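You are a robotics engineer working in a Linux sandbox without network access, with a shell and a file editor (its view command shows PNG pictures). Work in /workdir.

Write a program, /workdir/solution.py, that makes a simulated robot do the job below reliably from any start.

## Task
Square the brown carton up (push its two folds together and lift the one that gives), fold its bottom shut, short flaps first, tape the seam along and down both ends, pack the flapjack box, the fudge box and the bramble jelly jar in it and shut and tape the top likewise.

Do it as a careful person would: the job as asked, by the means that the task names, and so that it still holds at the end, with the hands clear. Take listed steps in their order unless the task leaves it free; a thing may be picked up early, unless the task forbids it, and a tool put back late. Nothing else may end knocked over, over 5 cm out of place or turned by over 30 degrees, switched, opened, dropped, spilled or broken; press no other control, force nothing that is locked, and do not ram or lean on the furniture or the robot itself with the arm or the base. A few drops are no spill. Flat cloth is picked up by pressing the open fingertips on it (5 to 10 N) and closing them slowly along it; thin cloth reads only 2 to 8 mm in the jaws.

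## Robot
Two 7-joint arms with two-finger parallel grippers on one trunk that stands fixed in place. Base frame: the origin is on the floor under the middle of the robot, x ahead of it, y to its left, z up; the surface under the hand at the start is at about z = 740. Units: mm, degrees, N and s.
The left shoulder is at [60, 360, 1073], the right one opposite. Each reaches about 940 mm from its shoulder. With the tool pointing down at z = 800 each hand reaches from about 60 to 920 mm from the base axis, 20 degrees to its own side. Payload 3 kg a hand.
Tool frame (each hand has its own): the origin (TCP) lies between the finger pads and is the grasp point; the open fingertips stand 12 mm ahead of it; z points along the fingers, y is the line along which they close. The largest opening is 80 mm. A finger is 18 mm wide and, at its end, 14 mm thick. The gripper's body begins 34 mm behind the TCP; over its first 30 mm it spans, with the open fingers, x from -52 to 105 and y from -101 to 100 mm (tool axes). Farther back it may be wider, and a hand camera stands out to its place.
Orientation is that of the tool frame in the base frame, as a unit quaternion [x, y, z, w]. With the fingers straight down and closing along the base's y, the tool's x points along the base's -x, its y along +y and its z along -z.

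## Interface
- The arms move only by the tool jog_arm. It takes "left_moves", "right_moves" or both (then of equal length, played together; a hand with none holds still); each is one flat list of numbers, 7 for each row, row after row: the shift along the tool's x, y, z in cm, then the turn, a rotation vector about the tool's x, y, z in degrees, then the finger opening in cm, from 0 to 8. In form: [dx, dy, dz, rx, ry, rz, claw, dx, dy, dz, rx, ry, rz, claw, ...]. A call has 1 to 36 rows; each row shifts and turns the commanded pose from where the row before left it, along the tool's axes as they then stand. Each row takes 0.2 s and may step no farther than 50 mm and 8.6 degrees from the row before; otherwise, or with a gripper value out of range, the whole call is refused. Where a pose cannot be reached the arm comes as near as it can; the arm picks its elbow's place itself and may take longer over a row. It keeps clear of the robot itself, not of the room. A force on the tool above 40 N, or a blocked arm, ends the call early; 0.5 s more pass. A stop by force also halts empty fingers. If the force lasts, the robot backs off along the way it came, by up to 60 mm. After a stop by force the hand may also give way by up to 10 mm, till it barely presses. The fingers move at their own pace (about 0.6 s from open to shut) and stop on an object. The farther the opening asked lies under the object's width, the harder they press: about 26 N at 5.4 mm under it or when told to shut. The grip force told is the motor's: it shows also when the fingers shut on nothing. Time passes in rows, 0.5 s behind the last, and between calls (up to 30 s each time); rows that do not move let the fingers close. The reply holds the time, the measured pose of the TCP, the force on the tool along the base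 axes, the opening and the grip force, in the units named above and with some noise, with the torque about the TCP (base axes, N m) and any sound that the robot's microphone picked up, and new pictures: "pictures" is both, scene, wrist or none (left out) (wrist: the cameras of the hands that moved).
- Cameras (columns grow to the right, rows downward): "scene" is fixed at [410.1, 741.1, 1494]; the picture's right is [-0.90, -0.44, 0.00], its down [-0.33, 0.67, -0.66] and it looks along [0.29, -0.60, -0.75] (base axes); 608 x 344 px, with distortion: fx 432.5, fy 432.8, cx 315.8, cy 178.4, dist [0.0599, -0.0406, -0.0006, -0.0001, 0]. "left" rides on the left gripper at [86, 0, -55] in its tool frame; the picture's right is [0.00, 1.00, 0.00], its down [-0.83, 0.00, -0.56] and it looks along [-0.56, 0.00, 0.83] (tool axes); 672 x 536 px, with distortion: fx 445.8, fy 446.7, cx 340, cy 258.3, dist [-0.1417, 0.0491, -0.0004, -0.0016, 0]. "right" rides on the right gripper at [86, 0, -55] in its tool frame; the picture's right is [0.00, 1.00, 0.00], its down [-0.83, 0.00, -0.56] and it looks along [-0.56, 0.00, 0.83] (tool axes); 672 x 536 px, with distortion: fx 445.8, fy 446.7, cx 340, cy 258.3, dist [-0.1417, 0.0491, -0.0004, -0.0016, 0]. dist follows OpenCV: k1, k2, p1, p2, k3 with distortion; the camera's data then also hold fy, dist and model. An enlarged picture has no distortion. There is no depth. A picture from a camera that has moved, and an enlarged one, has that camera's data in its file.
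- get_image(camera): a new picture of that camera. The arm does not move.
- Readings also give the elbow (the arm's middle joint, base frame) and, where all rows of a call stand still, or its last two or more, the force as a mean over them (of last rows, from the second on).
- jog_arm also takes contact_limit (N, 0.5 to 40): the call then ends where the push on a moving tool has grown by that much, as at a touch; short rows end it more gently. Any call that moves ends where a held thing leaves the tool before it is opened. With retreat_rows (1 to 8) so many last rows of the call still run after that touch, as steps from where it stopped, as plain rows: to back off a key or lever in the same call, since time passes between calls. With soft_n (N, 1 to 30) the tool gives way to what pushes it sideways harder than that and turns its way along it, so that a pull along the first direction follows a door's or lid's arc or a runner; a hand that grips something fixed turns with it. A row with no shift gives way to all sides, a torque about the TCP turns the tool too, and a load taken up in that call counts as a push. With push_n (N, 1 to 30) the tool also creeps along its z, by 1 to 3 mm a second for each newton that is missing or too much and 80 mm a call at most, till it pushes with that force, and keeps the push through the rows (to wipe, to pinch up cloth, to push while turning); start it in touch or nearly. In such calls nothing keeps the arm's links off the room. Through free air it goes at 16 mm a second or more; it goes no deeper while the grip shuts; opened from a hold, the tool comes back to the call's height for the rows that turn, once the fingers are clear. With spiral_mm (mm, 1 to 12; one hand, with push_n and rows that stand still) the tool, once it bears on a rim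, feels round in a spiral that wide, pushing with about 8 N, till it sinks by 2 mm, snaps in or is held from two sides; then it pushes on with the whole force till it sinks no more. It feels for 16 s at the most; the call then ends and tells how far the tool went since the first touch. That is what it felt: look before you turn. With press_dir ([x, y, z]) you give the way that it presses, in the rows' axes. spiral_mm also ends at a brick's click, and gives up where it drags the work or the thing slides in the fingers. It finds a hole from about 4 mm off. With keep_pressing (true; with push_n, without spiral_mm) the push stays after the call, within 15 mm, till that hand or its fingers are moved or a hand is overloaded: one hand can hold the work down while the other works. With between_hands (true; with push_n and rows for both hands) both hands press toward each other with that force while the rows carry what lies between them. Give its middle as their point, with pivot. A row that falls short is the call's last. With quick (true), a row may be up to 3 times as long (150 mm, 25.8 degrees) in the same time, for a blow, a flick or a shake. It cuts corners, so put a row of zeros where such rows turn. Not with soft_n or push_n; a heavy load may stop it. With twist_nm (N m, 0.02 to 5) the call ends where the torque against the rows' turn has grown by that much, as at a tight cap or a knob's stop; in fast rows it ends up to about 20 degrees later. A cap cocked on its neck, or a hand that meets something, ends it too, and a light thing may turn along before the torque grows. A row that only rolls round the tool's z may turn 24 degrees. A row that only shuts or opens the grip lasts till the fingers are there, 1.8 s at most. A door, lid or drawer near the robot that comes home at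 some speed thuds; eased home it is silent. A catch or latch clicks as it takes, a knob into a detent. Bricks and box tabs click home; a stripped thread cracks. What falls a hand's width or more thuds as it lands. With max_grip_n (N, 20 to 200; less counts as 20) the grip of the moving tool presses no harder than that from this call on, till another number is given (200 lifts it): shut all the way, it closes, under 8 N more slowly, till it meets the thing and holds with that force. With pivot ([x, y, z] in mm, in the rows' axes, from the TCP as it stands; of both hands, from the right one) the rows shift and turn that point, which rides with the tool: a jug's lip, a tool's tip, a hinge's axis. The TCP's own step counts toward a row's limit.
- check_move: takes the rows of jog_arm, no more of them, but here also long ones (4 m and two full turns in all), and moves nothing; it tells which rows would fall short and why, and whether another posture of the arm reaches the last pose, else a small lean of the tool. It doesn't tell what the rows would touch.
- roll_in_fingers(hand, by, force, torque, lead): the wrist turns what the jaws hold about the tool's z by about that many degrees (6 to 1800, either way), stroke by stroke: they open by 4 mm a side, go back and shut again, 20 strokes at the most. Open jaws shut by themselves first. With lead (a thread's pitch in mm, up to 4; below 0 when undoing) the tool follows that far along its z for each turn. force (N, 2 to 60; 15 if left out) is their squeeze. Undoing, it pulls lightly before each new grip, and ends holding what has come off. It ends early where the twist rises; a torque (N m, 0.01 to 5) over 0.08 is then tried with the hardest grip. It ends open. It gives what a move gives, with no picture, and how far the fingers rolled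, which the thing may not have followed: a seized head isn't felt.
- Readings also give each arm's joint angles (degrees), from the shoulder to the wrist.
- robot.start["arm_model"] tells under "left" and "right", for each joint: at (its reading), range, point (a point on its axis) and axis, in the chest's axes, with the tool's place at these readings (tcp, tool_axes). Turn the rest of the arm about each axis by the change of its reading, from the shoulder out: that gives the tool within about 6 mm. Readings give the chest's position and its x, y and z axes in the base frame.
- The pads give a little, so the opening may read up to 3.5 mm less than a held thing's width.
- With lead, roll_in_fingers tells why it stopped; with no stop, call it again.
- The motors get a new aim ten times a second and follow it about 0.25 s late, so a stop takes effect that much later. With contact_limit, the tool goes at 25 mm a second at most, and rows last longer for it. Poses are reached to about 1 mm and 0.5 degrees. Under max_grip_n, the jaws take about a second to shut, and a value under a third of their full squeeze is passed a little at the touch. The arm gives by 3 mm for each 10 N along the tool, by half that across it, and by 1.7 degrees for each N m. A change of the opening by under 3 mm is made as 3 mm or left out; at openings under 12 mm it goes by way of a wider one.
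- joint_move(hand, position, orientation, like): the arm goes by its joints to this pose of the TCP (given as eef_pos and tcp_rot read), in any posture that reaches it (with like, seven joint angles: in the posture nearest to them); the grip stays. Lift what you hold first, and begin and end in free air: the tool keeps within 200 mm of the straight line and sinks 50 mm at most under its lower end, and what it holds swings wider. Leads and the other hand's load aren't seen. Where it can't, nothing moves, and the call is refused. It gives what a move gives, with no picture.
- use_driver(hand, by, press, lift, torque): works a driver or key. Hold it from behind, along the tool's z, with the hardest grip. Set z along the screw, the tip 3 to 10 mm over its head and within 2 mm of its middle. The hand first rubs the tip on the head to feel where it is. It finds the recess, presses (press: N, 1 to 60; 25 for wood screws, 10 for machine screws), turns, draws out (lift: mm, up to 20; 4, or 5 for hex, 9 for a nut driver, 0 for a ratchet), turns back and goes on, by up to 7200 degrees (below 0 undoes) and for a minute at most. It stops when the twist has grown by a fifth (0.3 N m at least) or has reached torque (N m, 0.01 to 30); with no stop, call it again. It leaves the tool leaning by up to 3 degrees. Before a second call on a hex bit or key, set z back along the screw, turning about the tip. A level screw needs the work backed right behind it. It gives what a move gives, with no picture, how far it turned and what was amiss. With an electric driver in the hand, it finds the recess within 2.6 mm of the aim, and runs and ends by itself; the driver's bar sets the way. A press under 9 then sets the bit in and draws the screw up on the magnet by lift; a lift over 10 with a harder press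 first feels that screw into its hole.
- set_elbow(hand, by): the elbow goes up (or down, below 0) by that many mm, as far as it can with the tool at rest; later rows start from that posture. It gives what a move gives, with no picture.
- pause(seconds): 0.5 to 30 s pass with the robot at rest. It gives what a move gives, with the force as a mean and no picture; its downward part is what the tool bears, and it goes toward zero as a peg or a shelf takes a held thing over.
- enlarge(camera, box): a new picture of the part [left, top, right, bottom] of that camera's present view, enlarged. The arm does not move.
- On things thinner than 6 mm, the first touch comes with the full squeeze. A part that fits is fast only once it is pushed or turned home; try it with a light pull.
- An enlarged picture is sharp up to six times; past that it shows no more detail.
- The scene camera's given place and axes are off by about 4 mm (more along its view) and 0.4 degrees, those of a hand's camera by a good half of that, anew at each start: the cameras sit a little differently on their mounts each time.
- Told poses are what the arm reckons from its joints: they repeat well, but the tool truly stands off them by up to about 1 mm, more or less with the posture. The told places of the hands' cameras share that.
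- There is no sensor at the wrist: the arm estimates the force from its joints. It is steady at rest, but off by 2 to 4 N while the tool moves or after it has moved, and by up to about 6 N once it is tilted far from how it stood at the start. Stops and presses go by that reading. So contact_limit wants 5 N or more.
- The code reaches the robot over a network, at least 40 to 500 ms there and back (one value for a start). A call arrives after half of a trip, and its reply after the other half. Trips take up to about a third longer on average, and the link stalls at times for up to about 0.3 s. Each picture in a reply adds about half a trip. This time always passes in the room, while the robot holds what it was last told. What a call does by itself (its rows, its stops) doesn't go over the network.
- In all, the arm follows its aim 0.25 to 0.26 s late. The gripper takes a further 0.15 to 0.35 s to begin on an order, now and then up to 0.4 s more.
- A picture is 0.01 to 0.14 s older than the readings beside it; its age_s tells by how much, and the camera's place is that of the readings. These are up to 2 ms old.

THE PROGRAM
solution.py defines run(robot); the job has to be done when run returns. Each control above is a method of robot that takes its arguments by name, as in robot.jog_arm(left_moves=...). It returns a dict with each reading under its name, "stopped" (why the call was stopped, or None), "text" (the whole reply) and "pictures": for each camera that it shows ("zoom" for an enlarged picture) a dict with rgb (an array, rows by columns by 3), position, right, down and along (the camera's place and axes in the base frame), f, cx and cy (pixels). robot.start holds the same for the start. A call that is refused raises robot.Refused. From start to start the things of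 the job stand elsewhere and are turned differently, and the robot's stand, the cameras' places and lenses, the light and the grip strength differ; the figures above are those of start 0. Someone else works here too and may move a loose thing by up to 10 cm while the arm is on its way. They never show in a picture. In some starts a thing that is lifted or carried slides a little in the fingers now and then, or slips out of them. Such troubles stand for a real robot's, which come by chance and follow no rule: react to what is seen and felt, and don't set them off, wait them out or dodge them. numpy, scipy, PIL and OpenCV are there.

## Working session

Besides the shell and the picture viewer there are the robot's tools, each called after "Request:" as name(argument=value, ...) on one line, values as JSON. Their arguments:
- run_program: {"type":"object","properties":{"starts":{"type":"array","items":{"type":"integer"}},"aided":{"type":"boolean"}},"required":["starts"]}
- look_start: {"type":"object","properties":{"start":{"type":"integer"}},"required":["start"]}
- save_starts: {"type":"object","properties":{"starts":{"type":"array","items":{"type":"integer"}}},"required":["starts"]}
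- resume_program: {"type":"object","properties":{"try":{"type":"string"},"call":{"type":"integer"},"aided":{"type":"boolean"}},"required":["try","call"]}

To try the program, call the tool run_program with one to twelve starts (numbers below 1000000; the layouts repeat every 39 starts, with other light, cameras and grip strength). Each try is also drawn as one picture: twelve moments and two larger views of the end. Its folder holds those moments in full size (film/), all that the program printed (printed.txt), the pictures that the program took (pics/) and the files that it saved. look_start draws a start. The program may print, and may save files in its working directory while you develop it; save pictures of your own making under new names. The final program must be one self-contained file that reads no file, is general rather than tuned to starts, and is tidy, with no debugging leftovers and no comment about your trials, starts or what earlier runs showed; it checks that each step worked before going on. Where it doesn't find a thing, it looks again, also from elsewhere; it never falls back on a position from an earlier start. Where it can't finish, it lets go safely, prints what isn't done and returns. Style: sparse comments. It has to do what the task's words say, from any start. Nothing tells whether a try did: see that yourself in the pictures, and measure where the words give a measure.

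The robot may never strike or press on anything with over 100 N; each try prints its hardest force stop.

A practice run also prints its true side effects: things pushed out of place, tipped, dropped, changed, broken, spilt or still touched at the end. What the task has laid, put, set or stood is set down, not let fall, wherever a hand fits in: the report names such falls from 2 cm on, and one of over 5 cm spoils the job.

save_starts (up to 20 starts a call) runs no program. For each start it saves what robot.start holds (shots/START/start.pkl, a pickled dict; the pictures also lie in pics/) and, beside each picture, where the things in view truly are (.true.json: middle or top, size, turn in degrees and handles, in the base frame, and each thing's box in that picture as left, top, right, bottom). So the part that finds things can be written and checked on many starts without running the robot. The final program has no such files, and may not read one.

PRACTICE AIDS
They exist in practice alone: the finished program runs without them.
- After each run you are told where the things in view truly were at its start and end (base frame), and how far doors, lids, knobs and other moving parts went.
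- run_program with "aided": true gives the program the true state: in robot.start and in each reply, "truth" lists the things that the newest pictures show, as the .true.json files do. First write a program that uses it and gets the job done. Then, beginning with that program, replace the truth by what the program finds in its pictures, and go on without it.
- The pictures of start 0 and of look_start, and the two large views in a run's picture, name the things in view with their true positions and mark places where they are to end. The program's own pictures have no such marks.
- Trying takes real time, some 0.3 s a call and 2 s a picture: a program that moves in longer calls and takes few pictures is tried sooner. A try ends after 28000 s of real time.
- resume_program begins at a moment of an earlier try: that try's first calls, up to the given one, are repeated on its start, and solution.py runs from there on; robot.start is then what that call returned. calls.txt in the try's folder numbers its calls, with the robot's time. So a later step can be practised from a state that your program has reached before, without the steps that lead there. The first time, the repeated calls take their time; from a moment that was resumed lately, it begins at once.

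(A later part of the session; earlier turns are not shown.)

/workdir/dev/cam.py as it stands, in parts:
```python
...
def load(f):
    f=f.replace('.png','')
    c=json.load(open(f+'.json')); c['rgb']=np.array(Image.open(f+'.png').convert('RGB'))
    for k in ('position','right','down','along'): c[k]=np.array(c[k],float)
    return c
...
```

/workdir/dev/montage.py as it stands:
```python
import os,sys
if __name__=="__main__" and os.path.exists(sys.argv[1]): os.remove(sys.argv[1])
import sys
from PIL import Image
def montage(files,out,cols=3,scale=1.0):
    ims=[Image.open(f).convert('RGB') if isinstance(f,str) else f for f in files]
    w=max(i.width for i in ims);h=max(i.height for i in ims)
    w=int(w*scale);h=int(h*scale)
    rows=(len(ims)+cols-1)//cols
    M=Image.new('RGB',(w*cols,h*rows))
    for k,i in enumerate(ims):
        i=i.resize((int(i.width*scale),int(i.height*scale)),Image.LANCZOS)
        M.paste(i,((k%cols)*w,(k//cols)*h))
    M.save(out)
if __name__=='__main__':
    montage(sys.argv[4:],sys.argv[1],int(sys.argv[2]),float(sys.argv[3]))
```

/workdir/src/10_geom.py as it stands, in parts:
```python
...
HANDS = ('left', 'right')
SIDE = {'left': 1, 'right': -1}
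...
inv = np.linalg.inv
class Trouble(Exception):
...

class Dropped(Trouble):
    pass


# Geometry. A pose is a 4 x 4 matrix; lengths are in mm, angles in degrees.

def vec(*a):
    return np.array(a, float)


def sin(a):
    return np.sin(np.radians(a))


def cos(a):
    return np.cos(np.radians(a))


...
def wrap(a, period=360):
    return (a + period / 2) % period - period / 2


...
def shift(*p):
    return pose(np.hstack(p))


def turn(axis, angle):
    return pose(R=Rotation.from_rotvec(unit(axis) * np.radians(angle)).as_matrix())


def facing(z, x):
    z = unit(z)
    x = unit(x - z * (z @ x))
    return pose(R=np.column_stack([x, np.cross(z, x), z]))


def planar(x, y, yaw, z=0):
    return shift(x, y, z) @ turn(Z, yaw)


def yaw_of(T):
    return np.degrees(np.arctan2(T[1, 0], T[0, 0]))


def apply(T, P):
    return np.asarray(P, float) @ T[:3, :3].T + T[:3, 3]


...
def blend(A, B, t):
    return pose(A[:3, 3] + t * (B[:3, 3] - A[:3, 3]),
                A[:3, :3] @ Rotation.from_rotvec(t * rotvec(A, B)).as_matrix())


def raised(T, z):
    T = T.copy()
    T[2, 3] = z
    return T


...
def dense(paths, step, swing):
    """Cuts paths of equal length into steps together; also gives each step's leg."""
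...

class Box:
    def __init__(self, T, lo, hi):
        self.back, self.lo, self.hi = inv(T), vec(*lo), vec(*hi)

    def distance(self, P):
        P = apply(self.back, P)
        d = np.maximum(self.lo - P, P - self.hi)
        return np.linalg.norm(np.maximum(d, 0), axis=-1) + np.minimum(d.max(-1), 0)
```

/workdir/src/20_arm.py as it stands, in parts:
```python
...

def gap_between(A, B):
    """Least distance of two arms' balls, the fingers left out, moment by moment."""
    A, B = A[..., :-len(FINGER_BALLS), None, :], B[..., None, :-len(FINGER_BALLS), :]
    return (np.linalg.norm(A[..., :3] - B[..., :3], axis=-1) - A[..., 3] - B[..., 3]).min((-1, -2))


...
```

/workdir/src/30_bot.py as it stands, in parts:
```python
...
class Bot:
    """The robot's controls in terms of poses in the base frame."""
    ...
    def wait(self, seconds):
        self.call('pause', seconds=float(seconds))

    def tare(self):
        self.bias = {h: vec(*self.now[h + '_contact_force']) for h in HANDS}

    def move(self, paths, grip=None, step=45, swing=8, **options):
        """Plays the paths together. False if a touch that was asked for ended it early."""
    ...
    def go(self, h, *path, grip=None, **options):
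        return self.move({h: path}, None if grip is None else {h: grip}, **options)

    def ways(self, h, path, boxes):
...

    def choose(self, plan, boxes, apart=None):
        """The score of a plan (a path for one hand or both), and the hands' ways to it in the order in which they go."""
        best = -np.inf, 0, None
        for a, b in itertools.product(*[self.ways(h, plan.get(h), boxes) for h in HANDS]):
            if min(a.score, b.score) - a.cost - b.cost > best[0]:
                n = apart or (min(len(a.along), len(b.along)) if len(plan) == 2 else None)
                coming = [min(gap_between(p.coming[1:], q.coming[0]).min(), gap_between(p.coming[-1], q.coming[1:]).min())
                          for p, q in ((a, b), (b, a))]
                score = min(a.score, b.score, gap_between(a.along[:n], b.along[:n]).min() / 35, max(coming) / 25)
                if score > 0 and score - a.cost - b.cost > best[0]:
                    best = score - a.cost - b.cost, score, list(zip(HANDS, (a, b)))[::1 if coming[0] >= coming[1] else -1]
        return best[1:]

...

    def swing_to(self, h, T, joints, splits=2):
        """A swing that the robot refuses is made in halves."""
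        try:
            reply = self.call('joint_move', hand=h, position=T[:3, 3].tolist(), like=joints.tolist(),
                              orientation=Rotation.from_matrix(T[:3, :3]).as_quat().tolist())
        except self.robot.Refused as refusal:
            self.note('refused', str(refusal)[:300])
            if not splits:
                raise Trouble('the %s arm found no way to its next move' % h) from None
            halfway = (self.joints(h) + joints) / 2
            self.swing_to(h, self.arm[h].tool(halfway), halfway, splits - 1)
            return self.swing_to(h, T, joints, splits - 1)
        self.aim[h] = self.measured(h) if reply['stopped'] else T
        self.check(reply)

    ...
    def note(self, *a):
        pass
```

```bash
cd /workdir
df -h /workdir | tail -1; cp -r src tmp/src_045
python3 - <<'E'
import re
s=open('src/10_geom.py').read()
s=s[:s.index('class Box:')]+'''class Box:
    def __init__(self, T, lo, hi):
        self.pose, self.lo, self.hi = T, vec(*lo), vec(*hi)

    def corners(self):
        return apply(self.pose, corners(self.lo, self.hi))

    def beyond(self, P):
        return np.maximum(self.lo - P, P - self.hi)

    def distance(self, P):
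        d = self.beyond((P - self.pose[:3, 3]) @ self.pose[:3, :3])
        return np.linalg.norm(np.maximum(d, 0), axis=-1) + np.minimum(d.max(-1), 0)

    def points(self, step):
        ticks = [np.linspace(a, b, int((b - a) / step) + 2) for a, b in zip(self.lo, self.hi)]
        P = apply(self.pose, np.stack(np.meshgrid(*ticks), -1).reshape(-1, 3))
        return P[np.abs(self.distance(P)) < step / 4]


class Can(Box):
    def __init__(self, T, radius, bottom, top):
        super().__init__(T, (-radius, -radius, bottom), (radius, radius, top))

    def corners(self):
        r = self.hi[0]
        return apply(self.pose, [(r * cos(a), r * sin(a), z) for z in (self.lo[2], self.hi[2]) for a in range(0, 360, 12)])

    def beyond(self, P):
        return np.stack([np.hypot(P[..., 0], P[..., 1]) - self.hi[0], super().beyond(P)[..., 2]], -1)


def margin(points, path, solids):
    """How near the points come to the solids while they ride along the path."""
    P = np.array([apply(T, points) for T in dense({0: path}, 20, 12)[0][0]])
    return min([s.distance(P).min() for s in solids], default=np.inf)


def apart(A, B):
    return np.linalg.norm(A[:2, 3] - B[:2, 3]) + 2.5 * abs(wrap(yaw_of(A) - yaw_of(B)))
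'''
s=s.replace('''class Dropped(Trouble):
    pass
''','''class Dropped(Trouble):
    pass


class NoWay(Trouble):
    pass
''')
open('src/10_geom.py','w').write(s)

s=open('src/20_arm.py').read()
s=s.replace('''def gap_between''','''def hand_parts(opening):
    parts = [Box(np.eye(4), (-20, -101, -108), (20, 101, -34)), Box(np.eye(4), (-52, -16, -80), (-20, 16, -45)),
             Box(shift(88, 0, -64) @ turn(Y, -34), (-16, -14, -12), (16, 14, 9))]
    for T in (shift(0, opening / 2, 0), turn(Z, 180) @ shift(0, opening / 2, 0)):
        parts += [Box(T, (-9, 0, -6), (9, 14, 12)), Box(T, (-10, 0, -14), (10, 20, -6)), Box(T, (-11, 0, -34), (11, 26, -14))]
    return parts


def gap_between''')
open('src/20_arm.py','w').write(s)

s=open('src/30_bot.py').read()
a=s.index('    def choose('); b=s.index('    def swing_to')
s=s[:a]+'''    def choose(self, plan, boxes):
        """The score of a plan (a path for one hand or both), and the hands' ways to it in the order in which they go."""
        best = -np.inf, 0, None
        for a, b in itertools.product(*[self.ways(h, plan.get(h), boxes) for h in HANDS]):
            if min(a.score, b.score) - a.cost - b.cost > best[0]:
                n = min(len(a.along), len(b.along)) if len(plan) == 2 else None
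                coming = [min(gap_between(p.coming[1:], q.coming[0]).min(), gap_between(p.coming[-1], q.coming[1:]).min())
                          for p, q in ((a, b), (b, a))]
                score = min(a.score, b.score, gap_between(a.along[:n], b.along[:n]).min() / 35, max(coming) / 25)
                if score > 0 and score - a.cost - b.cost > best[0]:
                    best = score - a.cost - b.cost, score, list(zip(HANDS, (a, b)))[::1 if coming[0] >= coming[1] else -1]
        return best[1:]

    def ready(self, plans, boxes, grip, near=()):
        """Takes the first plan that goes easily, else the best, and brings the hands to its start. Gives its number."""
        tried = []
        for plan in plans:
            free = self.freedom(plan, grip, near)
            score, order = self.choose(plan, boxes) if free > 0 else (0, None)
            tried.append((min(score, free), order))
            if tried[-1][0] > .55:
                break
        k = int(np.argmax([score for score, _ in tried]))
        (score, order), plan = tried[k], plans[k]
        self.note('ready', k, [round(float(t[0]), 2) for t in tried], order and [(h[0], w.swing if w.swing is None else w.swing.round()) for h, w in order if h in plan])
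        if score <= 0:
            raise NoWay('the arms have no way to their next move')
        for h, way in order:
            if h in plan:
                self.opening[h] = grip.get(h, self.opening[h])
                if way.swing is None:
                    self.go(h, plan[h][0])
                else:
                    self.swing_to(h, plan[h][0], way.swing)
        return k

    def freedom(self, plan, grip, near):
        """How well the hands themselves keep off the near things."""
        return min(margin(np.vstack([part.points(12) for part in hand_parts(grip.get(h, self.opening[h]))]), path, near) / 8
                   for h, path in plan.items()) if near else 1

'''+s[b:]
open('src/30_bot.py','w').write(s)
E
cat > src/35_things.py <<'E'

# The things. A thing's pose lies on the board under its middle; its form holds what else is to be found about it.

# The carton: inner half length and half width, half heights of the walls, flap length, card thickness.
LENGTH, WIDTH, LONG_WALL, SHORT_WALL, FLAP, CARD = 115, 80, 50.5, 47, 80, 3.5
# The angles of the long and the short flaps.
OPEN, SPREAD, TUCKED, AJAR, SHUT = (0, 0), (-60, 0), (-60, 64), (44, 88), (90, 90)
BOARD_LEVEL, BOARD_SIZE = 752, (340, 800, 12)


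class Thing:
    pose, form, doubt = None, (), ()

    def parts(self, T, form):
        raise NotImplementedError

    def solids(self):
        return [] if self.pose is None else self.parts(self.pose, self.form)


class Board(Thing):
    name, colour, height = 'packing board', 'blue', 0

    def parts(self, T, form):
        x, y, z = BOARD_SIZE
        return [Box(T, (-x / 2, -y / 2, -z), (x / 2, y / 2, 0))]


class Flat(Thing):
    """The carton as it comes; its pose is under the crease between the two walls that lie below."""
    name, colour, height = 'flat carton', 'brown', 0

    def parts(self, T, form):
        x = LONG_WALL + FLAP
        return [Box(T, (-x, -2 * WIDTH, 0), (x, 2 * LENGTH, 2 * CARD))]


class Carton(Thing):
    """Its form: the shear, then the angles of the flaps that are up (or far, while it lies)."""
    name, colour = 'carton', 'brown'

    def becomes(self, up, down=None, lying=False):
        self.up, self.down, self.lying = up, down or self.down, lying
        self.height = LENGTH + CARD if lying else LONG_WALL + (CARD if self.down == SHUT else FLAP)
        self.form = (self.form[0] if len(self.form) else 0, *up, *up)
        self.doubt = (4, *[.1 if angle >= 88 else 2 if angle == 0 else 10 for angle in up + up])

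    @property
    def frame(self):
        return self.pose @ shift(0, 0, self.height)

    def parts(self, T, form):
        shear, walls, ups, downs = form[0], [], [], []
        T = T @ shift(0, 0, self.height) @ (turn(Y, 90) @ turn(Z, -shear) if self.lying else np.eye(4))
        for k, angle in enumerate(form[1:]):
            side = T @ turn(Z, 180 * (k // 2))
            if k % 2:
                wall, half, high = side @ planar(LENGTH, 0, shear - 90), WIDTH, SHORT_WALL
            else:
                wall, half, high = side @ shift(-WIDTH * sin(shear), WIDTH * cos(shear), 0), LENGTH, LONG_WALL
            walls.append(Box(wall, (-half, 0, -high), (half, CARD, high)))
            for flaps, end, a in ((ups, wall, angle), (downs, wall @ turn(Y, 180), self.down[k % 2])):
                flaps.append(Box(end @ shift(0, 0, high) @ turn(X, a), (3 - half, 0, 0), (half - 3, CARD, FLAP)))
        return walls + ups + downs

    def solids(self):
        x, y, z = LENGTH + CARD, WIDTH + CARD, LONG_WALL + FLAP
        if self.lying:
            return [Box(self.frame, (-z, -y, -x), (z, y, x))]
        return [Box(self.frame, (-x, -y, -self.height), (x, y, LONG_WALL + CARD))] + super().solids()[4:8]


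class Gun(Thing):
    name, colour, height = 'tape gun', 'orange', 29

    def parts(self, T, form):
        T = T @ shift(0, 0, self.height)
        return [Can(T @ shift(35, 10, 0), 52.5, -24, 24), Box(T, (-153, -28, -15), (-25, -6, 15)),
                Can(T @ shift(141.5, -50.5, 0), 12, -26, 26)]


class Good(Thing):
    """Its form: its two tilts and how much higher it stands."""
    form, doubt = (0, 0, 0), (.3, .3, .3)

    def __init__(self, name, colour, *size):
        self.name, self.colour, self.size, self.height = name, colour, vec(*size), size[2] / 2

    def middle(self, T, form):
        return T @ shift(0, 0, self.height + form[2]) @ turn(X, form[0]) @ turn(Y, form[1])

    def parts(self, T, form):
        return [Box(self.middle(T, form), -self.size / 2, self.size / 2)]


class Jar(Good):
    def parts(self, T, form):
        return [Can(self.middle(T, form), self.size[0] / 2, -self.height, self.height)]

    @property
    def lying(self):
        return self.form[1] > 45
E
cat > src/50_job.py <<'E'

# Fingers down, camera to the hand's own side.
OUTWARD = {h: facing(-Z, SIDE[h] * Y) for h in HANDS}
# From the fingertips' edge on the side away from the camera, and on its side, to the TCP.
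FROM_EDGE, FROM_CAMERA_EDGE = shift(9, 0, -12), shift(-9, 0, -12)
OPEN_TIPS, SHUT_TIPS = [(-9, 0, 12), (9, 0, 12)], corners((-9, -14, 12), (9, 14, 12))

# The tape gun: its roller from its pose, and the hand from the roller.
ROLLER, ROLLER_RADIUS = shift(141.5, -50.5, Gun.height), 12
GRIP = shift(-186, 33.5, 5) @ turn(Y, 196)
GUN_BALLS = [(*apply(inv(ROLLER @ GRIP), (x, y, Gun.height)), r)
             for x, y, r in ((35, 10, 58), (133, -45, 30), (95, -30, 35), (-135, -17, 20))]


def leaning(h, angle):
    """Fingers down and inward, the wrist leaning to the hand's own side."""
    return turn(X, -SIDE[h] * angle) @ OUTWARD[h]


def viewing(target, bearing, slope, distance):
    """The hand whose camera sees the target from that bearing, `slope` degrees off the vertical."""
    return shift(target) @ turn(Z, bearing) @ turn(Y, slope) @ shift(0, 0, distance) @ turn(X, 180) @ turn(Y, 34) @ shift(-86, 0, 55)


def on_flap(frame, h, angle, r, gap, R, tips=OPEN_TIPS, half=WIDTH, wall=LONG_WALL, inside=False):
    """The hand, turned like R, with its tips on the flap of its own side, r from the crease."""
    along, normal = vec(0, -SIDE[h] * sin(angle), cos(angle)), vec(0, SIDE[h] * cos(angle), sin(angle))
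    point = vec(0, SIDE[h] * half, wall) + r * along + (-gap if inside else gap + CARD) * normal
    tips, normal = apply(R, tips), -normal if inside else normal
    return frame @ shift(point - tips.mean(0) - normal * ((tips - tips.mean(0)) @ normal).min()) @ R


def both(make, *values):
    return {h: [make(h, *np.atleast_1d(v)) for v in values] for h in HANDS}


def part(plan, first, last=None):
    return {h: path[first:last] for h, path in plan.items()}


def in_turns(legs):
    """One plan from legs that the hands make one after the other."""
    plan = {h: [next(path[0] for hand, path in legs if hand == h)] for h in HANDS}
    for hand, path in legs:
        for h in HANDS:
            plan[h] += path if h == hand else plan[h][-1:] * len(path)
    return plan


def squaring_plan(flat, goal):
    """The right hand is a stop at its fold. The left lifts the other fold and takes it past square."""
    def fold(h, angle, squeeze=0, lift=0):
        frame = blend(flat, goal @ shift(0, WIDTH, 0), np.interp(angle, [6, 70], [0, 1])) @ shift(0, 0, lift)
        # At first both hands lean over the carton, clear of what stands beside it.
        if h == 'right':
            lean = np.interp(angle, [13, 33, 86], [-20, 0, 36])
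            y = -2 * WIDTH - CARD * sin(angle) + squeeze + min(lean, 0) / 10
            return frame @ shift(0, y, 2 + 18 * sin(max(lean, 0))) @ leaning(h, lean) @ FROM_EDGE
        # The near finger pushes the fold; the far one steps on to the upper wall and takes over.
        lean = np.interp(angle, [6, 28], [-20, 0])
        tilt = np.interp(angle, [54, 68, 78, 86, 110], [0, 15, 15, 7.5, 0])
        depth = np.interp(angle, [54, 64, 78, 86, 110, 132], [5, 9, 9, 12, 3, 2])
        yaw = np.interp(angle, [68, 78], [0, -20])
        y, z = 2 * LENGTH * cos(angle) + CARD * sin(min(angle, 90)) - lean / 10, 2 * CARD + 2 * LENGTH * sin(angle)
        return frame @ shift(-30, y - squeeze, z - depth) @ turn(Z, yaw) @ turn(Y, -tilt) @ leaning(h, lean) @ shift(9, 30, -12)

    steps = [(0, 10), (6, 10), (13, 6), (28, 3), (42, 2), (54, 2), (61, 1), (68, 1), (73, 1), (78, 1), 86]
    plan = both(fold, (0, -7, 110), (0, -7, 20), (0, -7), *steps)
    plan['left'] += [fold('left', a) for a in (93, 101, 110, 118, 125, 132)]
    plan['left'] += [fold('left', *a) for a in ((90, -2, 12), (88, -30, 30), (88, -130, 60))]
    plan['right'] += [fold('right', 86, -15, 10), fold('right', 86, -120, 230)]
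    return plan


def turning_plan(carton, here, there, pitch):
    """Level fingers squeeze the long walls and tip the carton away by 90 degrees."""
    ends = [LONG_WALL + (CARD if flaps == SHUT else FLAP) for flaps in (carton.down, carton.up)]
    hull = corners((-LENGTH - CARD, 0, -ends[0]), (LENGTH + CARD, 0, ends[1]))
    start, x, z = (90, -30, 60) if carton.lying else (0, -60, 30)

    def hold(h, t, lift, gap, up=0):
        height = lift - apply(turn(Y, start + 90 * t), hull)[:, 2].min()
        return (blend(here, there, t) @ shift(0, 0, height + up) @ turn(Y, 90 * t) @ shift(x, SIDE[h] * (WIDTH + CARD + gap), z)
                @ turn(Y, pitch) @ leaning(h, 77) @ turn(Z, 180) @ FROM_CAMERA_EDGE)

    turning = [(t, 8, -6) for t in np.linspace(0, 1, 10)]
    return both(hold, (0, 0, 50, 150), (0, 0, 22), (0, 0, -6), *turning, (1, 0, -6), (1, 0, 8), (1, 0, 30, 25), (1, 0, 50, 170))


def sliding_plan(carton, there):
    def hold(h, t, gap, up=0):
        return (blend(carton.pose, there, t) @ shift(0, SIDE[h] * (WIDTH + CARD + gap), carton.height + 25 + up)
                @ leaning(h, 45) @ FROM_EDGE)

    return both(hold, (0, 60, 130), (0, 18), (0, -2), (.5, -2), (1, -2), (1, 15), (1, 60, 130))


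def spreading_plan(frame):
    def press(h, angle, gap=0, lift=0):
        return shift(0, 0, lift) @ on_flap(frame, h, -angle, 58, gap, leaning(h, 18), inside=True)

    return both(press, (0, 14, 110), (0, 14), *range(0, 106, 15), 80, 60, 40, (30, 10, 90))


def short_flaps_plan(frame):
    def press(h, angle, gap=0, lift=0):
        R = turn(Z, -76) @ leaning(h, 22) @ turn(Z, 180)
        r = np.interp(angle, [0, 45, 90, 120], [64, 52, 42, 48])
        return shift(0, 0, lift) @ on_flap(frame @ turn(Z, 90), h, angle, r, gap, R, SHUT_TIPS, LENGTH, SHORT_WALL)

    return both(press, (0, 18, 60), (0, 18), *np.linspace(0, 120, 11), 100, 80, 60, 30, (0, 18, 60))


def long_flaps_plan(frame):
    def press(h, angle, gap=0, lift=0):
        lean = np.interp(angle, [-20, 0, 30, 60], [-8, 0, 28, 42])
        if angle > 0:
            return shift(0, 0, lift) @ on_flap(frame, h, angle, np.interp(angle, [30, 90], [68, 54]), gap, leaning(h, lean))
        # A push under a splayed flap would lift the carton, so the fingers' sides take its edge.
        edge = vec(0, SIDE[h] * (WIDTH + gap - FLAP * sin(angle) + CARD * cos(angle)), LONG_WALL + FLAP * cos(angle) + lift)
        return frame @ shift(edge) @ leaning(h, lean) @ shift(9, 0, np.interp(angle, [-70, 0], [1, 9]))

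    return both(press, (-75, 22, 110), (-75, 22), *range(-75, 76, 15), 95, 75, 60, 45, (30, 8), (30, 70, 70))


def taping_legs(frame):
    """The strip starts on the far wall and ends on the near one. The left hand keeps the carton down."""
    end, top = LENGTH + CARD + ROLLER_RADIUS, LONG_WALL + CARD + ROLLER_RADIUS

    def roller(*steps):
        return 'right', [frame @ shift(x, 0, z) @ turn(Y, -tilt) @ facing(-Y, -Z) @ GRIP for x, z, tilt in steps]

    def astride(z, y=0):
        return frame @ shift(-65, y, LONG_WALL + CARD + z) @ turn(Y, -25) @ facing(-Z, -X) @ FROM_CAMERA_EDGE

    def beside(z, y=58):
        return frame @ shift(-10, y, LONG_WALL + CARD + z) @ leaning('left', 40) @ FROM_CAMERA_EDGE

    return {'above': ('left', [astride(130), astride(60)]),
            'hold': ('left', [astride(-6)]),
            'come': roller((end + 30, 150, -20), (end + 14, 6, -48)),
            'far': roller((end - 7, 4, -48)),
            'up': roller((end - 7, 46, -48)),
            'over': roller((end, 57, -42), (end + 1, top + 4, -28), (end - 15, top + 4, -5), (end - 16, top - 5, -3)),
            'begin': roller((45, top - 5, 3)),
            'aside': ('left', [astride(45), astride(60, 110), beside(45, 110), beside(15)]),
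            'steady': ('left', [beside(-6)]),
            'along': roller((0, top - 5, 10), (30 - end, top - 5, 20), (14 - end, top - 5, 28)),
            'round': roller((-4 - end, top - 3, 50), (-5 - end, 45, 74)),
            'near': roller((6 - end, 45, 74)),
            'down': roller((6 - end, 4, 74)),
            'cut': roller((4 - end, 4, 55), (2 - end, 4, 39)),
            'off': roller((-20 - end, 8, 39)),
            'let go': ('left', [beside(15), beside(110, 150)]),
            'leave': roller((-25 - end, 110, 20))}


class Job:
    def __init__(self, robot):
        self.bot = Bot(robot)
        self.board, self.flat, self.carton, self.gun = Board(), Flat(), Carton(), Gun()
        self.goods = [Good('flapjack box', 'green', 115, 50, 40), Good('fudge box', 'pink', 85, 48, 36),
                      Jar('bramble jelly jar', 'red', 52, 52, 63)]
        self.about = [self.flat, self.gun, *self.goods]
        self.work = self.tip = self.home = None

    def furniture(self):
        B = self.board.pose
        return [Box(B, (-335, -2000, -800), (2000, -450, 2000)), Box(B, (-2000, -2000, -800), (2000, -620, 2000)),
                Box(B, (-200, -450, -800), (900, 460, 0)), Box(B, (-1500, 470, -800), (20, 2000, 28)),
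                Box(B, (-440, 590, 0), (-120, 920, 180)), Box(B, (480, -500, 0), (900, 500, 850)),
                Box(B @ shift(215, 0, -12) @ turn(Y, -58), (0, -60, -200), (310, 400, 0)),
                Box(np.eye(4), (-185, -485, 0), (215, 485, 745)), Box(np.eye(4), (-180, -30, 0), (-118, 30, 2000))]

    def solids(self, *but):
        return [solid for thing in self.about if thing not in but for solid in thing.solids()]

    def room(self, *but):
        return self.furniture() + self.solids(*but)

    def ease(self, plan, *but):
        return min(self.bot.arm[h].ease(path, self.room(*but)) for h, path in plan.items())

    def rest(self, *hands):
        for h in hands:
            self.bot.ready([{h: [self.board.pose @ planar(v, SIDE[h] * u, 0, 330) @ turn(Z, a) @ facing(-Z, -X)]}
                            for v, u in ((-200, 290), (-130, 240), (-280, 200)) for a in (0, -SIDE[h] * 60)], self.room(), {})

    def ready(self, plans, opening, *touched):
        grip = opening if isinstance(opening, dict) else dict.fromkeys(HANDS, opening)
        try:
            return self.bot.ready(plans, self.room(), grip, self.solids(*touched))
        except NoWay:
            self.rest(*HANDS)
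            return self.bot.ready(plans, self.room(), grip, self.solids(*touched))

    def approach(self, thing, make, opening, lead=0):
        """Goes to the start of one of the plans that `make` gives, and `lead` steps on, and looks whether the thing is still there."""
        for attempt in range(4):
            plans = make()
            k = self.ready(plans, opening, thing)
            if lead:
                self.bot.move(part(plans[k], 1, 1 + lead), step=30)
            if self.confirm(thing):
                return make()[k]
            if lead:
                self.bot.move(part(plans[k], 0, 1))
            self.locate(thing)
        raise Trouble('the %s does not stay in its place' % thing.name)

    def choose_stations(self):
        """Where the carton is taped, and how far it must be turned from there to be tipped over."""
        board, gun, best = self.board.pose, self.bot.arm['right'], 0
        loose, sample = (self.flat, self.gun), Carton()
        sample.becomes(SHUT, OPEN)
        yaws = sorted(range(-36, 97, 6), key=lambda yaw: abs(yaw + 23 + 2.2 * yaw_of(board)))[:3]
        for v, u, yaw in itertools.product((-35, -60, -82), (10, -20, 40), yaws):
            work, score = board @ planar(v, u, yaw), 1
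            gun.carry(GUN_BALLS)
            for z in (LONG_WALL + CARD, LONG_WALL + FLAP):
                if score > best:
                    path = [T for h, leg in taping_legs(work @ shift(0, 0, z)).values() if h == 'right' for T in leg]
                    score = min(score, self.ease({'right': path}, *loose))
            gun.carry([])
            for back in (0, 18, 36):
                tip = work @ turn(Z, -back * np.sign(yaw))
                if score - back / 200 > best:
                    total = min(score, self.ease(turning_plan(sample, tip, tip, -70), self.flat)) - back / 200
                    if total > best:
                        best, self.work, self.tip = total, work, tip
                        self.bot.note('station', v, u, yaw, back, '%.2f' % total)
            if best > .75:
                break
        if not best:
            raise Trouble('there is no place on the board where both arms can work')

    def choose_squaring(self):
        """Where the flat carton must lie to be squared up, and where it then ends."""
        board, flat, best = self.board.pose, self.flat.pose, (0, None, None)
        outline = self.flat.parts(np.eye(4), ())[0].points(20)
        v0, u0 = apply(inv(board), flat[:3, 3])[:2]
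        v1, u1 = apply(inv(board), self.tip[:3, 3])[:2]
        for v, u in itertools.product((v0, -20, -70, -112), (u0, -15, -30, 0, -45)):
            start = board @ planar(v, u, yaw_of(inv(board) @ flat))
            for goal in (board @ planar(v1, u1, 0), board @ planar(min(v, v1), 100, 0)):
                plan = squaring_plan(start, goal)
                score = self.bot.freedom(plan, dict.fromkeys(HANDS, 60), self.solids(self.flat))
                if apart(flat, start) > 1:
                    score = min(score, margin(outline, [blend(flat, start, .3), start], self.solids(self.flat)) / 5)
                if score > best[0]:
                    best = max(best, (min(score, self.ease(plan, self.flat)), start, goal), key=lambda b: b[0])
                    self.bot.note('squaring', round(v), round(u), '%.2f %.2f' % (score, best[0]))
                if best[0] > .55:
                    return best[1:]
        if not best[0]:
            raise Trouble('there is no room to square the carton up')
        return best[1:]

    def drag_flat(self, there):
        def make():
            middle = shift(0, LENGTH - WIDTH, 0)
            return [{h: [T @ middle @ planar(0, 0, a, z + 12) @ facing(-Z, -X)
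                         for T, z in ((self.flat.pose, 150), (self.flat.pose, 25), (self.flat.pose, 4), (there, 4), (there, 150))]}
                    for a in (0, 60, -60) for h in HANDS[::-1]]

        (h, path), = self.approach(self.flat, make, 80).items()
        self.bot.go(h, path[1], grip=80)
        self.bot.go(h, path[2], step=7)
        self.note('pressed')
        self.bot.go(h, path[3], step=10)
        self.bot.go(h, path[4])
        self.flat.pose = there
        self.locate(self.flat)

    def square_up(self):
        bot = self.bot
        for attempt in range(3):
            start, goal = self.choose_squaring()
            if apart(start, self.flat.pose) > 4:
                self.drag_flat(start)
            else:
                break
        plan = self.approach(self.flat, lambda: [squaring_plan(self.flat.pose, goal)], 60)
        bot.move(part(plan, 1, 3), dict.fromkeys(HANDS, 60), step=25)
        bot.tare()
        bot.move(part(plan, 3, 5), step=5)
        self.note('lift')
        bot.move(part(plan, 5, 14), step=12, swing=4)
        self.note('open')
        bot.go('right', *plan['right'][14:], step=30)
        bot.go('left', *plan['left'][14:20], step=12)
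        self.note('over')
        bot.wait(14)
        bot.go('left', *plan['left'][18:13:-1], *plan['left'][20:], step=20)
        self.about[0], self.carton.pose = self.carton, goal
        self.carton.becomes(OPEN, OPEN, lying=True)
        self.locate(self.carton)
        self.note('squared')

    def slide(self, there):
        bot = self.bot
        plan = self.approach(self.carton, lambda: [sliding_plan(self.carton, there)], 80)
        bot.move(part(plan, 1, 2), dict.fromkeys(HANDS, 80), step=30)
        bot.move(part(plan, 2, 6), step=8, swing=4)
        bot.move(part(plan, 6), step=35)
        self.carton.pose = there
        self.locate(self.carton)
        self.note('slid')

    def tip_over(self):
        bot, carton = self.bot, self.carton

        def make():
            return [turning_plan(carton, carton.pose, self.tip, pitch) for pitch in (-65, -80, -45)]

        if not any(self.ease(plan, carton) > .3 for plan in make()):
            self.slide(shift(carton.pose[:3, 3] - self.tip[:3, 3]) @ self.tip)
        plan = self.approach(carton, make, 40)
        bot.move(part(plan, 1, 2), dict.fromkeys(HANDS, 40), step=30)
        bot.tare()
        bot.move(part(plan, 2, 3), step=8)
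        self.note('squeezed')
        bot.move(part(plan, 3, -4), step=20, swing=5)
        self.note('turned')
        bot.move(part(plan, -4, -2), step=5)
        bot.move(part(plan, -2), step=35)
        carton.pose = self.tip
        carton.becomes(*((carton.down, carton.up) if carton.lying else (carton.up, carton.down, True)))
        self.locate(carton)
        self.note('tipped')

    def spread_long_flaps(self):
        bot, carton = self.bot, self.carton
        if apart(carton.pose, self.work) > 20:
            self.slide(self.work)
        plan = self.approach(carton, lambda: [spreading_plan(carton.frame)], 60)
        bot.move(part(plan, 1, 2), dict.fromkeys(HANDS, 60), step=25)
        bot.move(part(plan, 2, -4), step=12)
        bot.wait(3)
        bot.move(part(plan, -4), step=25)
        carton.becomes(SPREAD)
        self.locate(carton)
        self.note('spread')

    def fold_short_flaps(self):
        """Each flap is bent past shut and held, so that it stays low."""
        bot, carton = self.bot, self.carton
        plan = self.approach(carton, lambda: [short_flaps_plan(carton.frame)], 0)
        bot.move(part(plan, 1, 2), dict.fromkeys(HANDS, 0), step=20)
        bot.move(part(plan, 2, -5), step=12)
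        self.note('short')
        bot.wait(4)
        bot.move(part(plan, -5), step=25)
        carton.becomes(TUCKED)
        self.note('rest')

    def fold_long_flaps(self):
        """The left fingers keep the short flaps down till the first long flap is over them."""
        bot, carton = self.bot, self.carton

        def make():
            pins = [carton.frame @ shift(0, 60, SHORT_WALL + CARD + 12 + z) @ OUTWARD['left'] for z in (110, 50, -21)]
            return [{'left': pins, 'right': long_flaps_plan(carton.frame)['right']}]

        pins = self.approach(carton, make, {'left': 80, 'right': 60})['left']
        plan = long_flaps_plan(carton.frame)
        bot.go('left', *pins[1:], grip=80, step=15)
        self.note('pinned')
        for h in HANDS[::-1]:
            if h == 'left':
                bot.go(h, pins[1], pins[0])
                bot.ready([{h: plan[h]}], self.room(), {h: 60})
            bot.go(h, *plan[h][1:3], grip=60, step=30)
            bot.go(h, *plan[h][3:-5], step=12)
            self.note('long')
        bot.wait(3)
        bot.move(part(plan, -5), step=25)
        carton.becomes(AJAR)
        self.locate(carton)
        self.note('rest')

    def take_gun(self):
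        bot, gun = self.bot, self.gun
        self.locate(gun)
        path = self.approach(gun, lambda: [{'right': [shift(0, 0, z) @ gun.pose @ ROLLER @ GRIP for z in (200, 55, 0, 260)]}], 45, 1)['right']
        bot.go('right', *path[1:3], grip=45, step=20)
        bot.go('right', path[2], grip=0)
        bot.wait(1)
        self.about.remove(gun)
        bot.arm['right'].carry(GUN_BALLS)
        bot.go('right', path[1], path[3], step=25)
        self.note('gun %.1f %.1f' % (bot.width('right'), bot.now['right_grasp_force']))

    def return_gun(self):
        bot = self.bot
        path = [shift(0, 0, z) @ self.gun.pose @ ROLLER @ GRIP for z in (260, 25, 0)]
        self.ready([{'right': path}], {})
        bot.go('right', path[1])
        bot.go('right', path[2], step=8)
        bot.go('right', path[2], grip=45)
        bot.wait(.5)
        bot.arm['right'].carry([])
        self.about.append(self.gun)
        bot.go('right', path[1], path[0])
        self.note('gun back')

    def tape(self):
        bot, carton = self.bot, self.carton
        self.approach(carton, lambda: [in_turns(list(taping_legs(carton.frame).values()))], {'left': 80})
        paces = {'above': 45, 'come': 30, 'far': 5, 'aside': 30, 'along': 10, 'near': 4, 'off': 20, 'let go': 40, 'leave': 30}
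        for name, (h, path) in taping_legs(carton.frame).items():
            bot.go(h, *path, grip={'above': 80, 'aside': 70}.get(name), step=paces.get(name, 8), swing=5 if h == 'right' else 8)
            if name == 'come':
                bot.tare()
            if name in ('hold', 'far', 'up', 'over', 'begin', 'along', 'near', 'down', 'cut'): self.note(name)
        carton.becomes(SHUT)

    def close(self):
        self.fold_short_flaps()
        self.fold_long_flaps()
        self.take_gun()
        self.tape()
        self.return_gun()
        self.locate(self.carton)

    def carry(self, good, holds, places):
        """Takes the good by the first of the holds (in its own frame) that serves, and lets it go at one of its places."""
        bot, high = self.bot, BOARD_LEVEL + 260
        options = [(h, hold) for hold in holds for h in HANDS]

        def make():
            grips = [(h, good.middle(good.pose, good.form) @ hold) for h, hold in options]
            return [{h: [raised(T, high - 60), T @ shift(0, 0, -40), T, shift(0, 0, 50) @ T, raised(T, high)]} for h, T in grips]

        (h, path), = self.approach(good, make, 72, 1).items()
        hold = inv(good.middle(good.pose, good.form)) @ path[2]
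        bot.go(h, *path[1:3], grip=72, step=15)
        bot.go(h, path[2], grip=0)
        bot.wait(1)
        bot.go(h, *path[3:], step=25)
        self.about.remove(good)
        width = bot.width(h)
        self.note('%s %.1f' % (good.name, width))
        plans = [{h: [raised(place[0] @ hold, high)] + [T @ hold for T in place]} for place in places]
        path = plans[self.ready(plans, {}, self.carton)][h]
        bot.go(h, *path[1:-1], step=25)
        bot.go(h, path[-1], step=8)
        self.note('down')
        bot.go(h, path[-1], grip=width + 14)
        bot.wait(.5)
        bot.go(h, *path[-2::-1], step=25)
        self.note('placed')
        return path[-1] @ inv(hold)

    def stand_jar_aside(self, jar):
        spots = [self.board.pose @ shift(v, u, jar.height) for v in range(-120, 121, 40) for u in range(200, 361, 40)]
        spots.sort(key=lambda T: -margin(np.zeros((1, 3)), [T, T], self.solids(jar)))
        places = [[T @ planar(0, 0, a, z) for z in (30, 1)] for T in spots[:3] for a in range(0, 360, 60)]
        holds = [turn(Y, -45) @ shift(0, 0, 10) @ facing(-Z, side * X) for side in (1, -1)] if jar.lying else self.jar_holds(jar)
        jar.pose, jar.form = raised(self.carry(jar, holds, places), BOARD_LEVEL), (0, 0, 0)
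        self.about.append(jar)
        self.locate(jar)

    def jar_holds(self, jar):
        yaw = yaw_of(self.board.pose) - yaw_of(jar.pose)
        return [planar(0, 0, yaw + a, jar.height - 5) @ facing(-Z, -X) for a in (0, -45, 45, -90, 90)]

    def pack(self, good):
        """The boxes go one on the other in the middle, the only place where the hand fits in; the jar stands beside them."""
        floor = self.carton.frame @ shift(0, 0, -LONG_WALL)
        self.locate(good)
        if isinstance(good, Jar):
            if good.lying:
                self.stand_jar_aside(good)
            holds = self.jar_holds(good)
            self.carry_jar = None
            return self.carry(good, holds, lambda hold: [[floor @ shift(x, 0, z) @ facing(-Z, -X) for x, z in ((53, 100), (57, 72))]])
E
```

```text
/dev/vda        252G  2.0G   80G   3% /
```

```bash
cd /workdir && python3 - <<'E'
s=open('src/50_job.py').read()
s=s[:s.index('    def carry(self')]+'''    def carry(self, good, holds, places):
        """Takes the good by the first of the holds (in its own frame) that serves, and lets it go at one of the places for that hold."""
        bot, high = self.bot, BOARD_LEVEL + 260

        def make():
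            grips = [good.middle(good.pose, good.form) @ hold for hold in holds]
            return [{h: [raised(T @ shift(0, 0, -60), high - 60), T @ shift(0, 0, -40), T, shift(0, 0, 50) @ T, raised(T, high)]}
                    for T in grips for h in HANDS]

        (h, path), = self.approach(good, make, 72, 1).items()
        hold = inv(good.middle(good.pose, good.form)) @ path[2]
        bot.go(h, *path[1:3], grip=72, step=15)
        bot.go(h, path[2], grip=0)
        bot.wait(1)
        bot.go(h, *path[3:], step=25)
        self.about.remove(good)
        width = bot.width(h)
        self.note('%s %.1f' % (good.name, width))
        plans = [{h: [raised(place[0], high)] + place} for place in places(hold)]
        path = plans[self.ready(plans, {}, self.carton)][h]
        bot.go(h, *path[1:-1], step=25)
        bot.go(h, path[-1], step=8)
        self.note('down')
        bot.go(h, path[-1], grip=width + 14)
        bot.wait(.5)
        bot.go(h, *path[-2::-1], step=25)
        self.note('placed')
        return path[-1] @ inv(hold)

    def jar_holds(self, jar):
        if jar.lying:
            return [turn(Y, -40) @ shift(0, 0, 13) @ facing(-Z, -X)]
        yaw = yaw_of(self.board.pose) - yaw_of(jar.pose)
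        return [planar(0, 0, yaw + a, jar.height - 5) @ facing(-Z, -X) for a in (0, -45, 45, -90, 90)]

    def stand_aside(self, jar):
        def places(hold):
            return [[T @ planar(0, 0, a, z) @ hold for z in (30, 1)] for T in spots[:2] for a in range(0, 360, 60)]

        spots = [self.board.pose @ shift(v, u, jar.height) for v in range(-120, 121, 40) for u in range(200, 361, 40)]
        spots.sort(key=lambda T: -margin([(0, 0, -20), (0, 0, 150)], [T, T], self.solids(jar)))
        jar.pose, jar.form = raised(self.carry(jar, self.jar_holds(jar), places), BOARD_LEVEL), (0, 0, 0)
        jar.pose = shift(jar.pose[:3, 3])
        self.about.append(jar)
        self.locate(jar)

    def pack(self, good):
        """The boxes go one on the other in the middle, the only place where the hand fits in; the jar stands beside them."""
        flapjack, fudge, jar = self.goods
        floor = self.carton.frame @ shift(0, 0, -LONG_WALL)
        self.locate(good)
        if good is jar:
            if jar.lying:
                self.stand_aside(jar)
            place = [floor @ shift(x, 0, z) @ facing(-Z, -X) for x, z in ((53, 100), (57, 72.5))]
            return self.carry(jar, self.jar_holds(jar), lambda hold: [place])
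        hold = shift(0, 0, good.height - 6) @ turn(Y, -20) @ facing(-Z, X)
        level = good.height + (flapjack.size[2] if good is fudge else 0)
        places = [[floor @ planar(x, 5 * side, 90 * side, level + z) @ hold for x, z in ((0, 25), (-6, 2))] for side in (1, -1)]
        self.carry(good, [planar(x, 0, a) @ hold for x in (0, -12, 12) for a in (180, 0)], lambda hold: places)

    def do(self):
        self.survey()
        self.choose_stations()
        self.square_up()
        self.tip_over()
        self.spread_long_flaps()
        self.close()
        self.tip_over()
        self.tip_over()
        self.spread_long_flaps()
        for good in self.goods:
            for attempt in range(3):
                try:
                    self.pack(good)
                    break
                except Dropped:
                    for h in HANDS:
                        self.bot.go(h, shift(0, 0, 120) @ self.bot.aim[h], grip=80)
        self.close()
        self.rest(*HANDS)

    def note(self, tag):
        pass
'''
open('src/50_job.py','w').write(s)
E
python3 dev/montage.py tmp/m.png 2 0.9 shots/7/pics/*left.png shots/18/pics/*left.png shots/9/pics/*left.png shots/14/pics/*left.png; ls shots/7/pics; python3 -c "
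import json,glob
for n in (7,9,18):
  for f in glob.glob(f'shots/{n}/pics/*left.true.json'):
    for t in json.load(open(f))['things']:
      if 'carton' not in t['name']: print(n,t)
"
```

```text
000_left.json
000_left.png
000_left.true.json
000_right.json
000_right.png
000_right.true.json
000_scene.json
000_scene.png
000_scene.true.json
7 {'name': 'flapjack box', 'centre': [540.0, 322.0, 772.0], 'size': [115.0, 50.0, 40.0], 'yaw': -89.0, 'tilt': 0, 'foot_top_z': [752.0, 792.0], 'box': [258, 243, 405, 320]}
7 {'name': 'fudge box', 'centre': [432.0, 341.0, 770.0], 'size': [85.0, 48.0, 36.0], 'yaw': 152.0, 'tilt': 0, 'foot_top_z': [752.0, 788.0], 'box': [301, 85, 421, 229]}
7 {'name': 'bramble jelly jar', 'centre': [653.0, 454.0, 765.0], 'size': [52.0, 52.0, 63.0], 'yaw': 2.0, 'tilt': 91, 'foot_top_z': [730.0, 801.0], 'box': [428, 338, 502, 392]}
7 {'name': 'packing board', 'centre': [570.0, -7.0, 746.0], 'size': [800.0, 340.0, 12.0], 'yaw': -90.0, 'tilt': 0, 'foot_top_z': [740.0, 752.0], 'box': [-15, 105, 428, 409]}
7 {'name': 'blue tape gun', 'centre': [574.0, -310.0, 781.0], 'size': [307.0, 125.0, 58.0], 'yaw': 5.0, 'tilt': 0, 'foot_top_z': [752.0, 810.0], 'handles': [[482.0, -336.0, 781.0]]}
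9 {'name': 'flapjack box', 'centre': [705.0, 433.0, 771.0], 'size': [115.0, 50.0, 40.0], 'yaw': 158.0, 'tilt': 15, 'foot_top_z': [740.0, 802.0], 'box': [257, 283, 347, 396]}
9 {'name': 'fudge box', 'centre': [578.0, 432.0, 769.0], 'size': [85.0, 48.0, 36.0], 'yaw': -69.0, 'tilt': 14, 'foot_top_z': [740.0, 798.0], 'box': [233, 184, 350, 287]}
9 {'name': 'bramble jelly jar', 'centre': [727.0, 306.0, 783.0], 'size': [52.0, 52.0, 63.0], 'yaw': 35.0, 'tilt': 0, 'foot_top_z': [752.0, 815.0], 'box': [149, 328, 211, 402]}
9 {'name': 'packing board', 'centre': [682.0, 26.0, 746.0], 'size': [800.0, 340.0, 12.0], 'yaw': -90.0, 'tilt': 0, 'foot_top_z': [740.0, 752.0], 'box': [-17, 151, 302, 414]}
9 {'name': 'apple', 'centre': [448.0, 754.0, 827.0], 'size': [75.0, 75.0, 66.0], 'yaw': -160.0, 'tilt': 25, 'foot_top_z': [775.0, 879.0], 'box': [687, 100, 693, 142]}
9 {'name': 'blue tape gun', 'centre': [685.0, -277.0, 781.0], 'size': [307.0, 125.0, 58.0], 'yaw': 5.0, 'tilt': 0, 'foot_top_z': [752.0, 810.0], 'handles': [[594.0, -303.0, 781.0]]}
9 {'name': 'fruit bowl', 'centre': [400.0, 789.0, 817.0], 'size': [290.0, 286.0, 95.0], 'yaw': 180.0, 'tilt': 0, 'foot_top_z': [770.0, 865.0], 'box': [639, -22, 695, 240]}
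18 {'name': 'flapjack box', 'centre': [616.0, 299.0, 772.0], 'size': [115.0, 50.0, 40.0], 'yaw': -62.0, 'tilt': 0, 'foot_top_z': [752.0, 792.0], 'box': [121, 166, 267, 285]}
18 {'name': 'fudge box', 'centre': [520.0, 430.0, 767.0], 'size': [85.0, 48.0, 36.0], 'yaw': 146.0, 'tilt': 12, 'foot_top_z': [740.0, 794.0], 'box': [287, 45, 409, 182]}
18 {'name': 'bramble jelly jar', 'centre': [654.0, 473.0, 766.0], 'size': [52.0, 52.0, 63.0], 'yaw': 3.0, 'tilt': 91, 'foot_top_z': [735.0, 796.0], 'box': [353, 227, 429, 291]}
18 {'name': 'packing board', 'centre': [630.0, 14.0, 746.0], 'size': [800.0, 340.0, 12.0], 'yaw': -90.0, 'tilt': 0, 'foot_top_z': [740.0, 752.0], 'box': [-17, 25, 330, 357]}
18 {'name': 'mandarin', 'centre': [389.0, 779.0, 878.0], 'size': [62.0, 62.0, 47.0], 'yaw': 160.0, 'tilt': 24, 'foot_top_z': [840.0, 915.0]}
18 {'name': 'apple', 'centre': [398.0, 754.0, 827.0], 'size': [75.0, 75.0, 66.0], 'yaw': -160.0, 'tilt': 25, 'foot_top_z': [775.0, 879.0]}
18 {'name': 'orange', 'centre': [330.0, 728.0, 832.0], 'size': [74.0, 76.0, 72.0], 'yaw': -86.0, 'tilt': 13, 'foot_top_z': [788.0, 875.0]}
18 {'name': 'apple', 'centre': [324.0, 774.0, 891.0], 'size': [75.0, 75.0, 65.0], 'yaw': -2.0, 'tilt': 20, 'foot_top_z': [842.0, 940.0]}
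```

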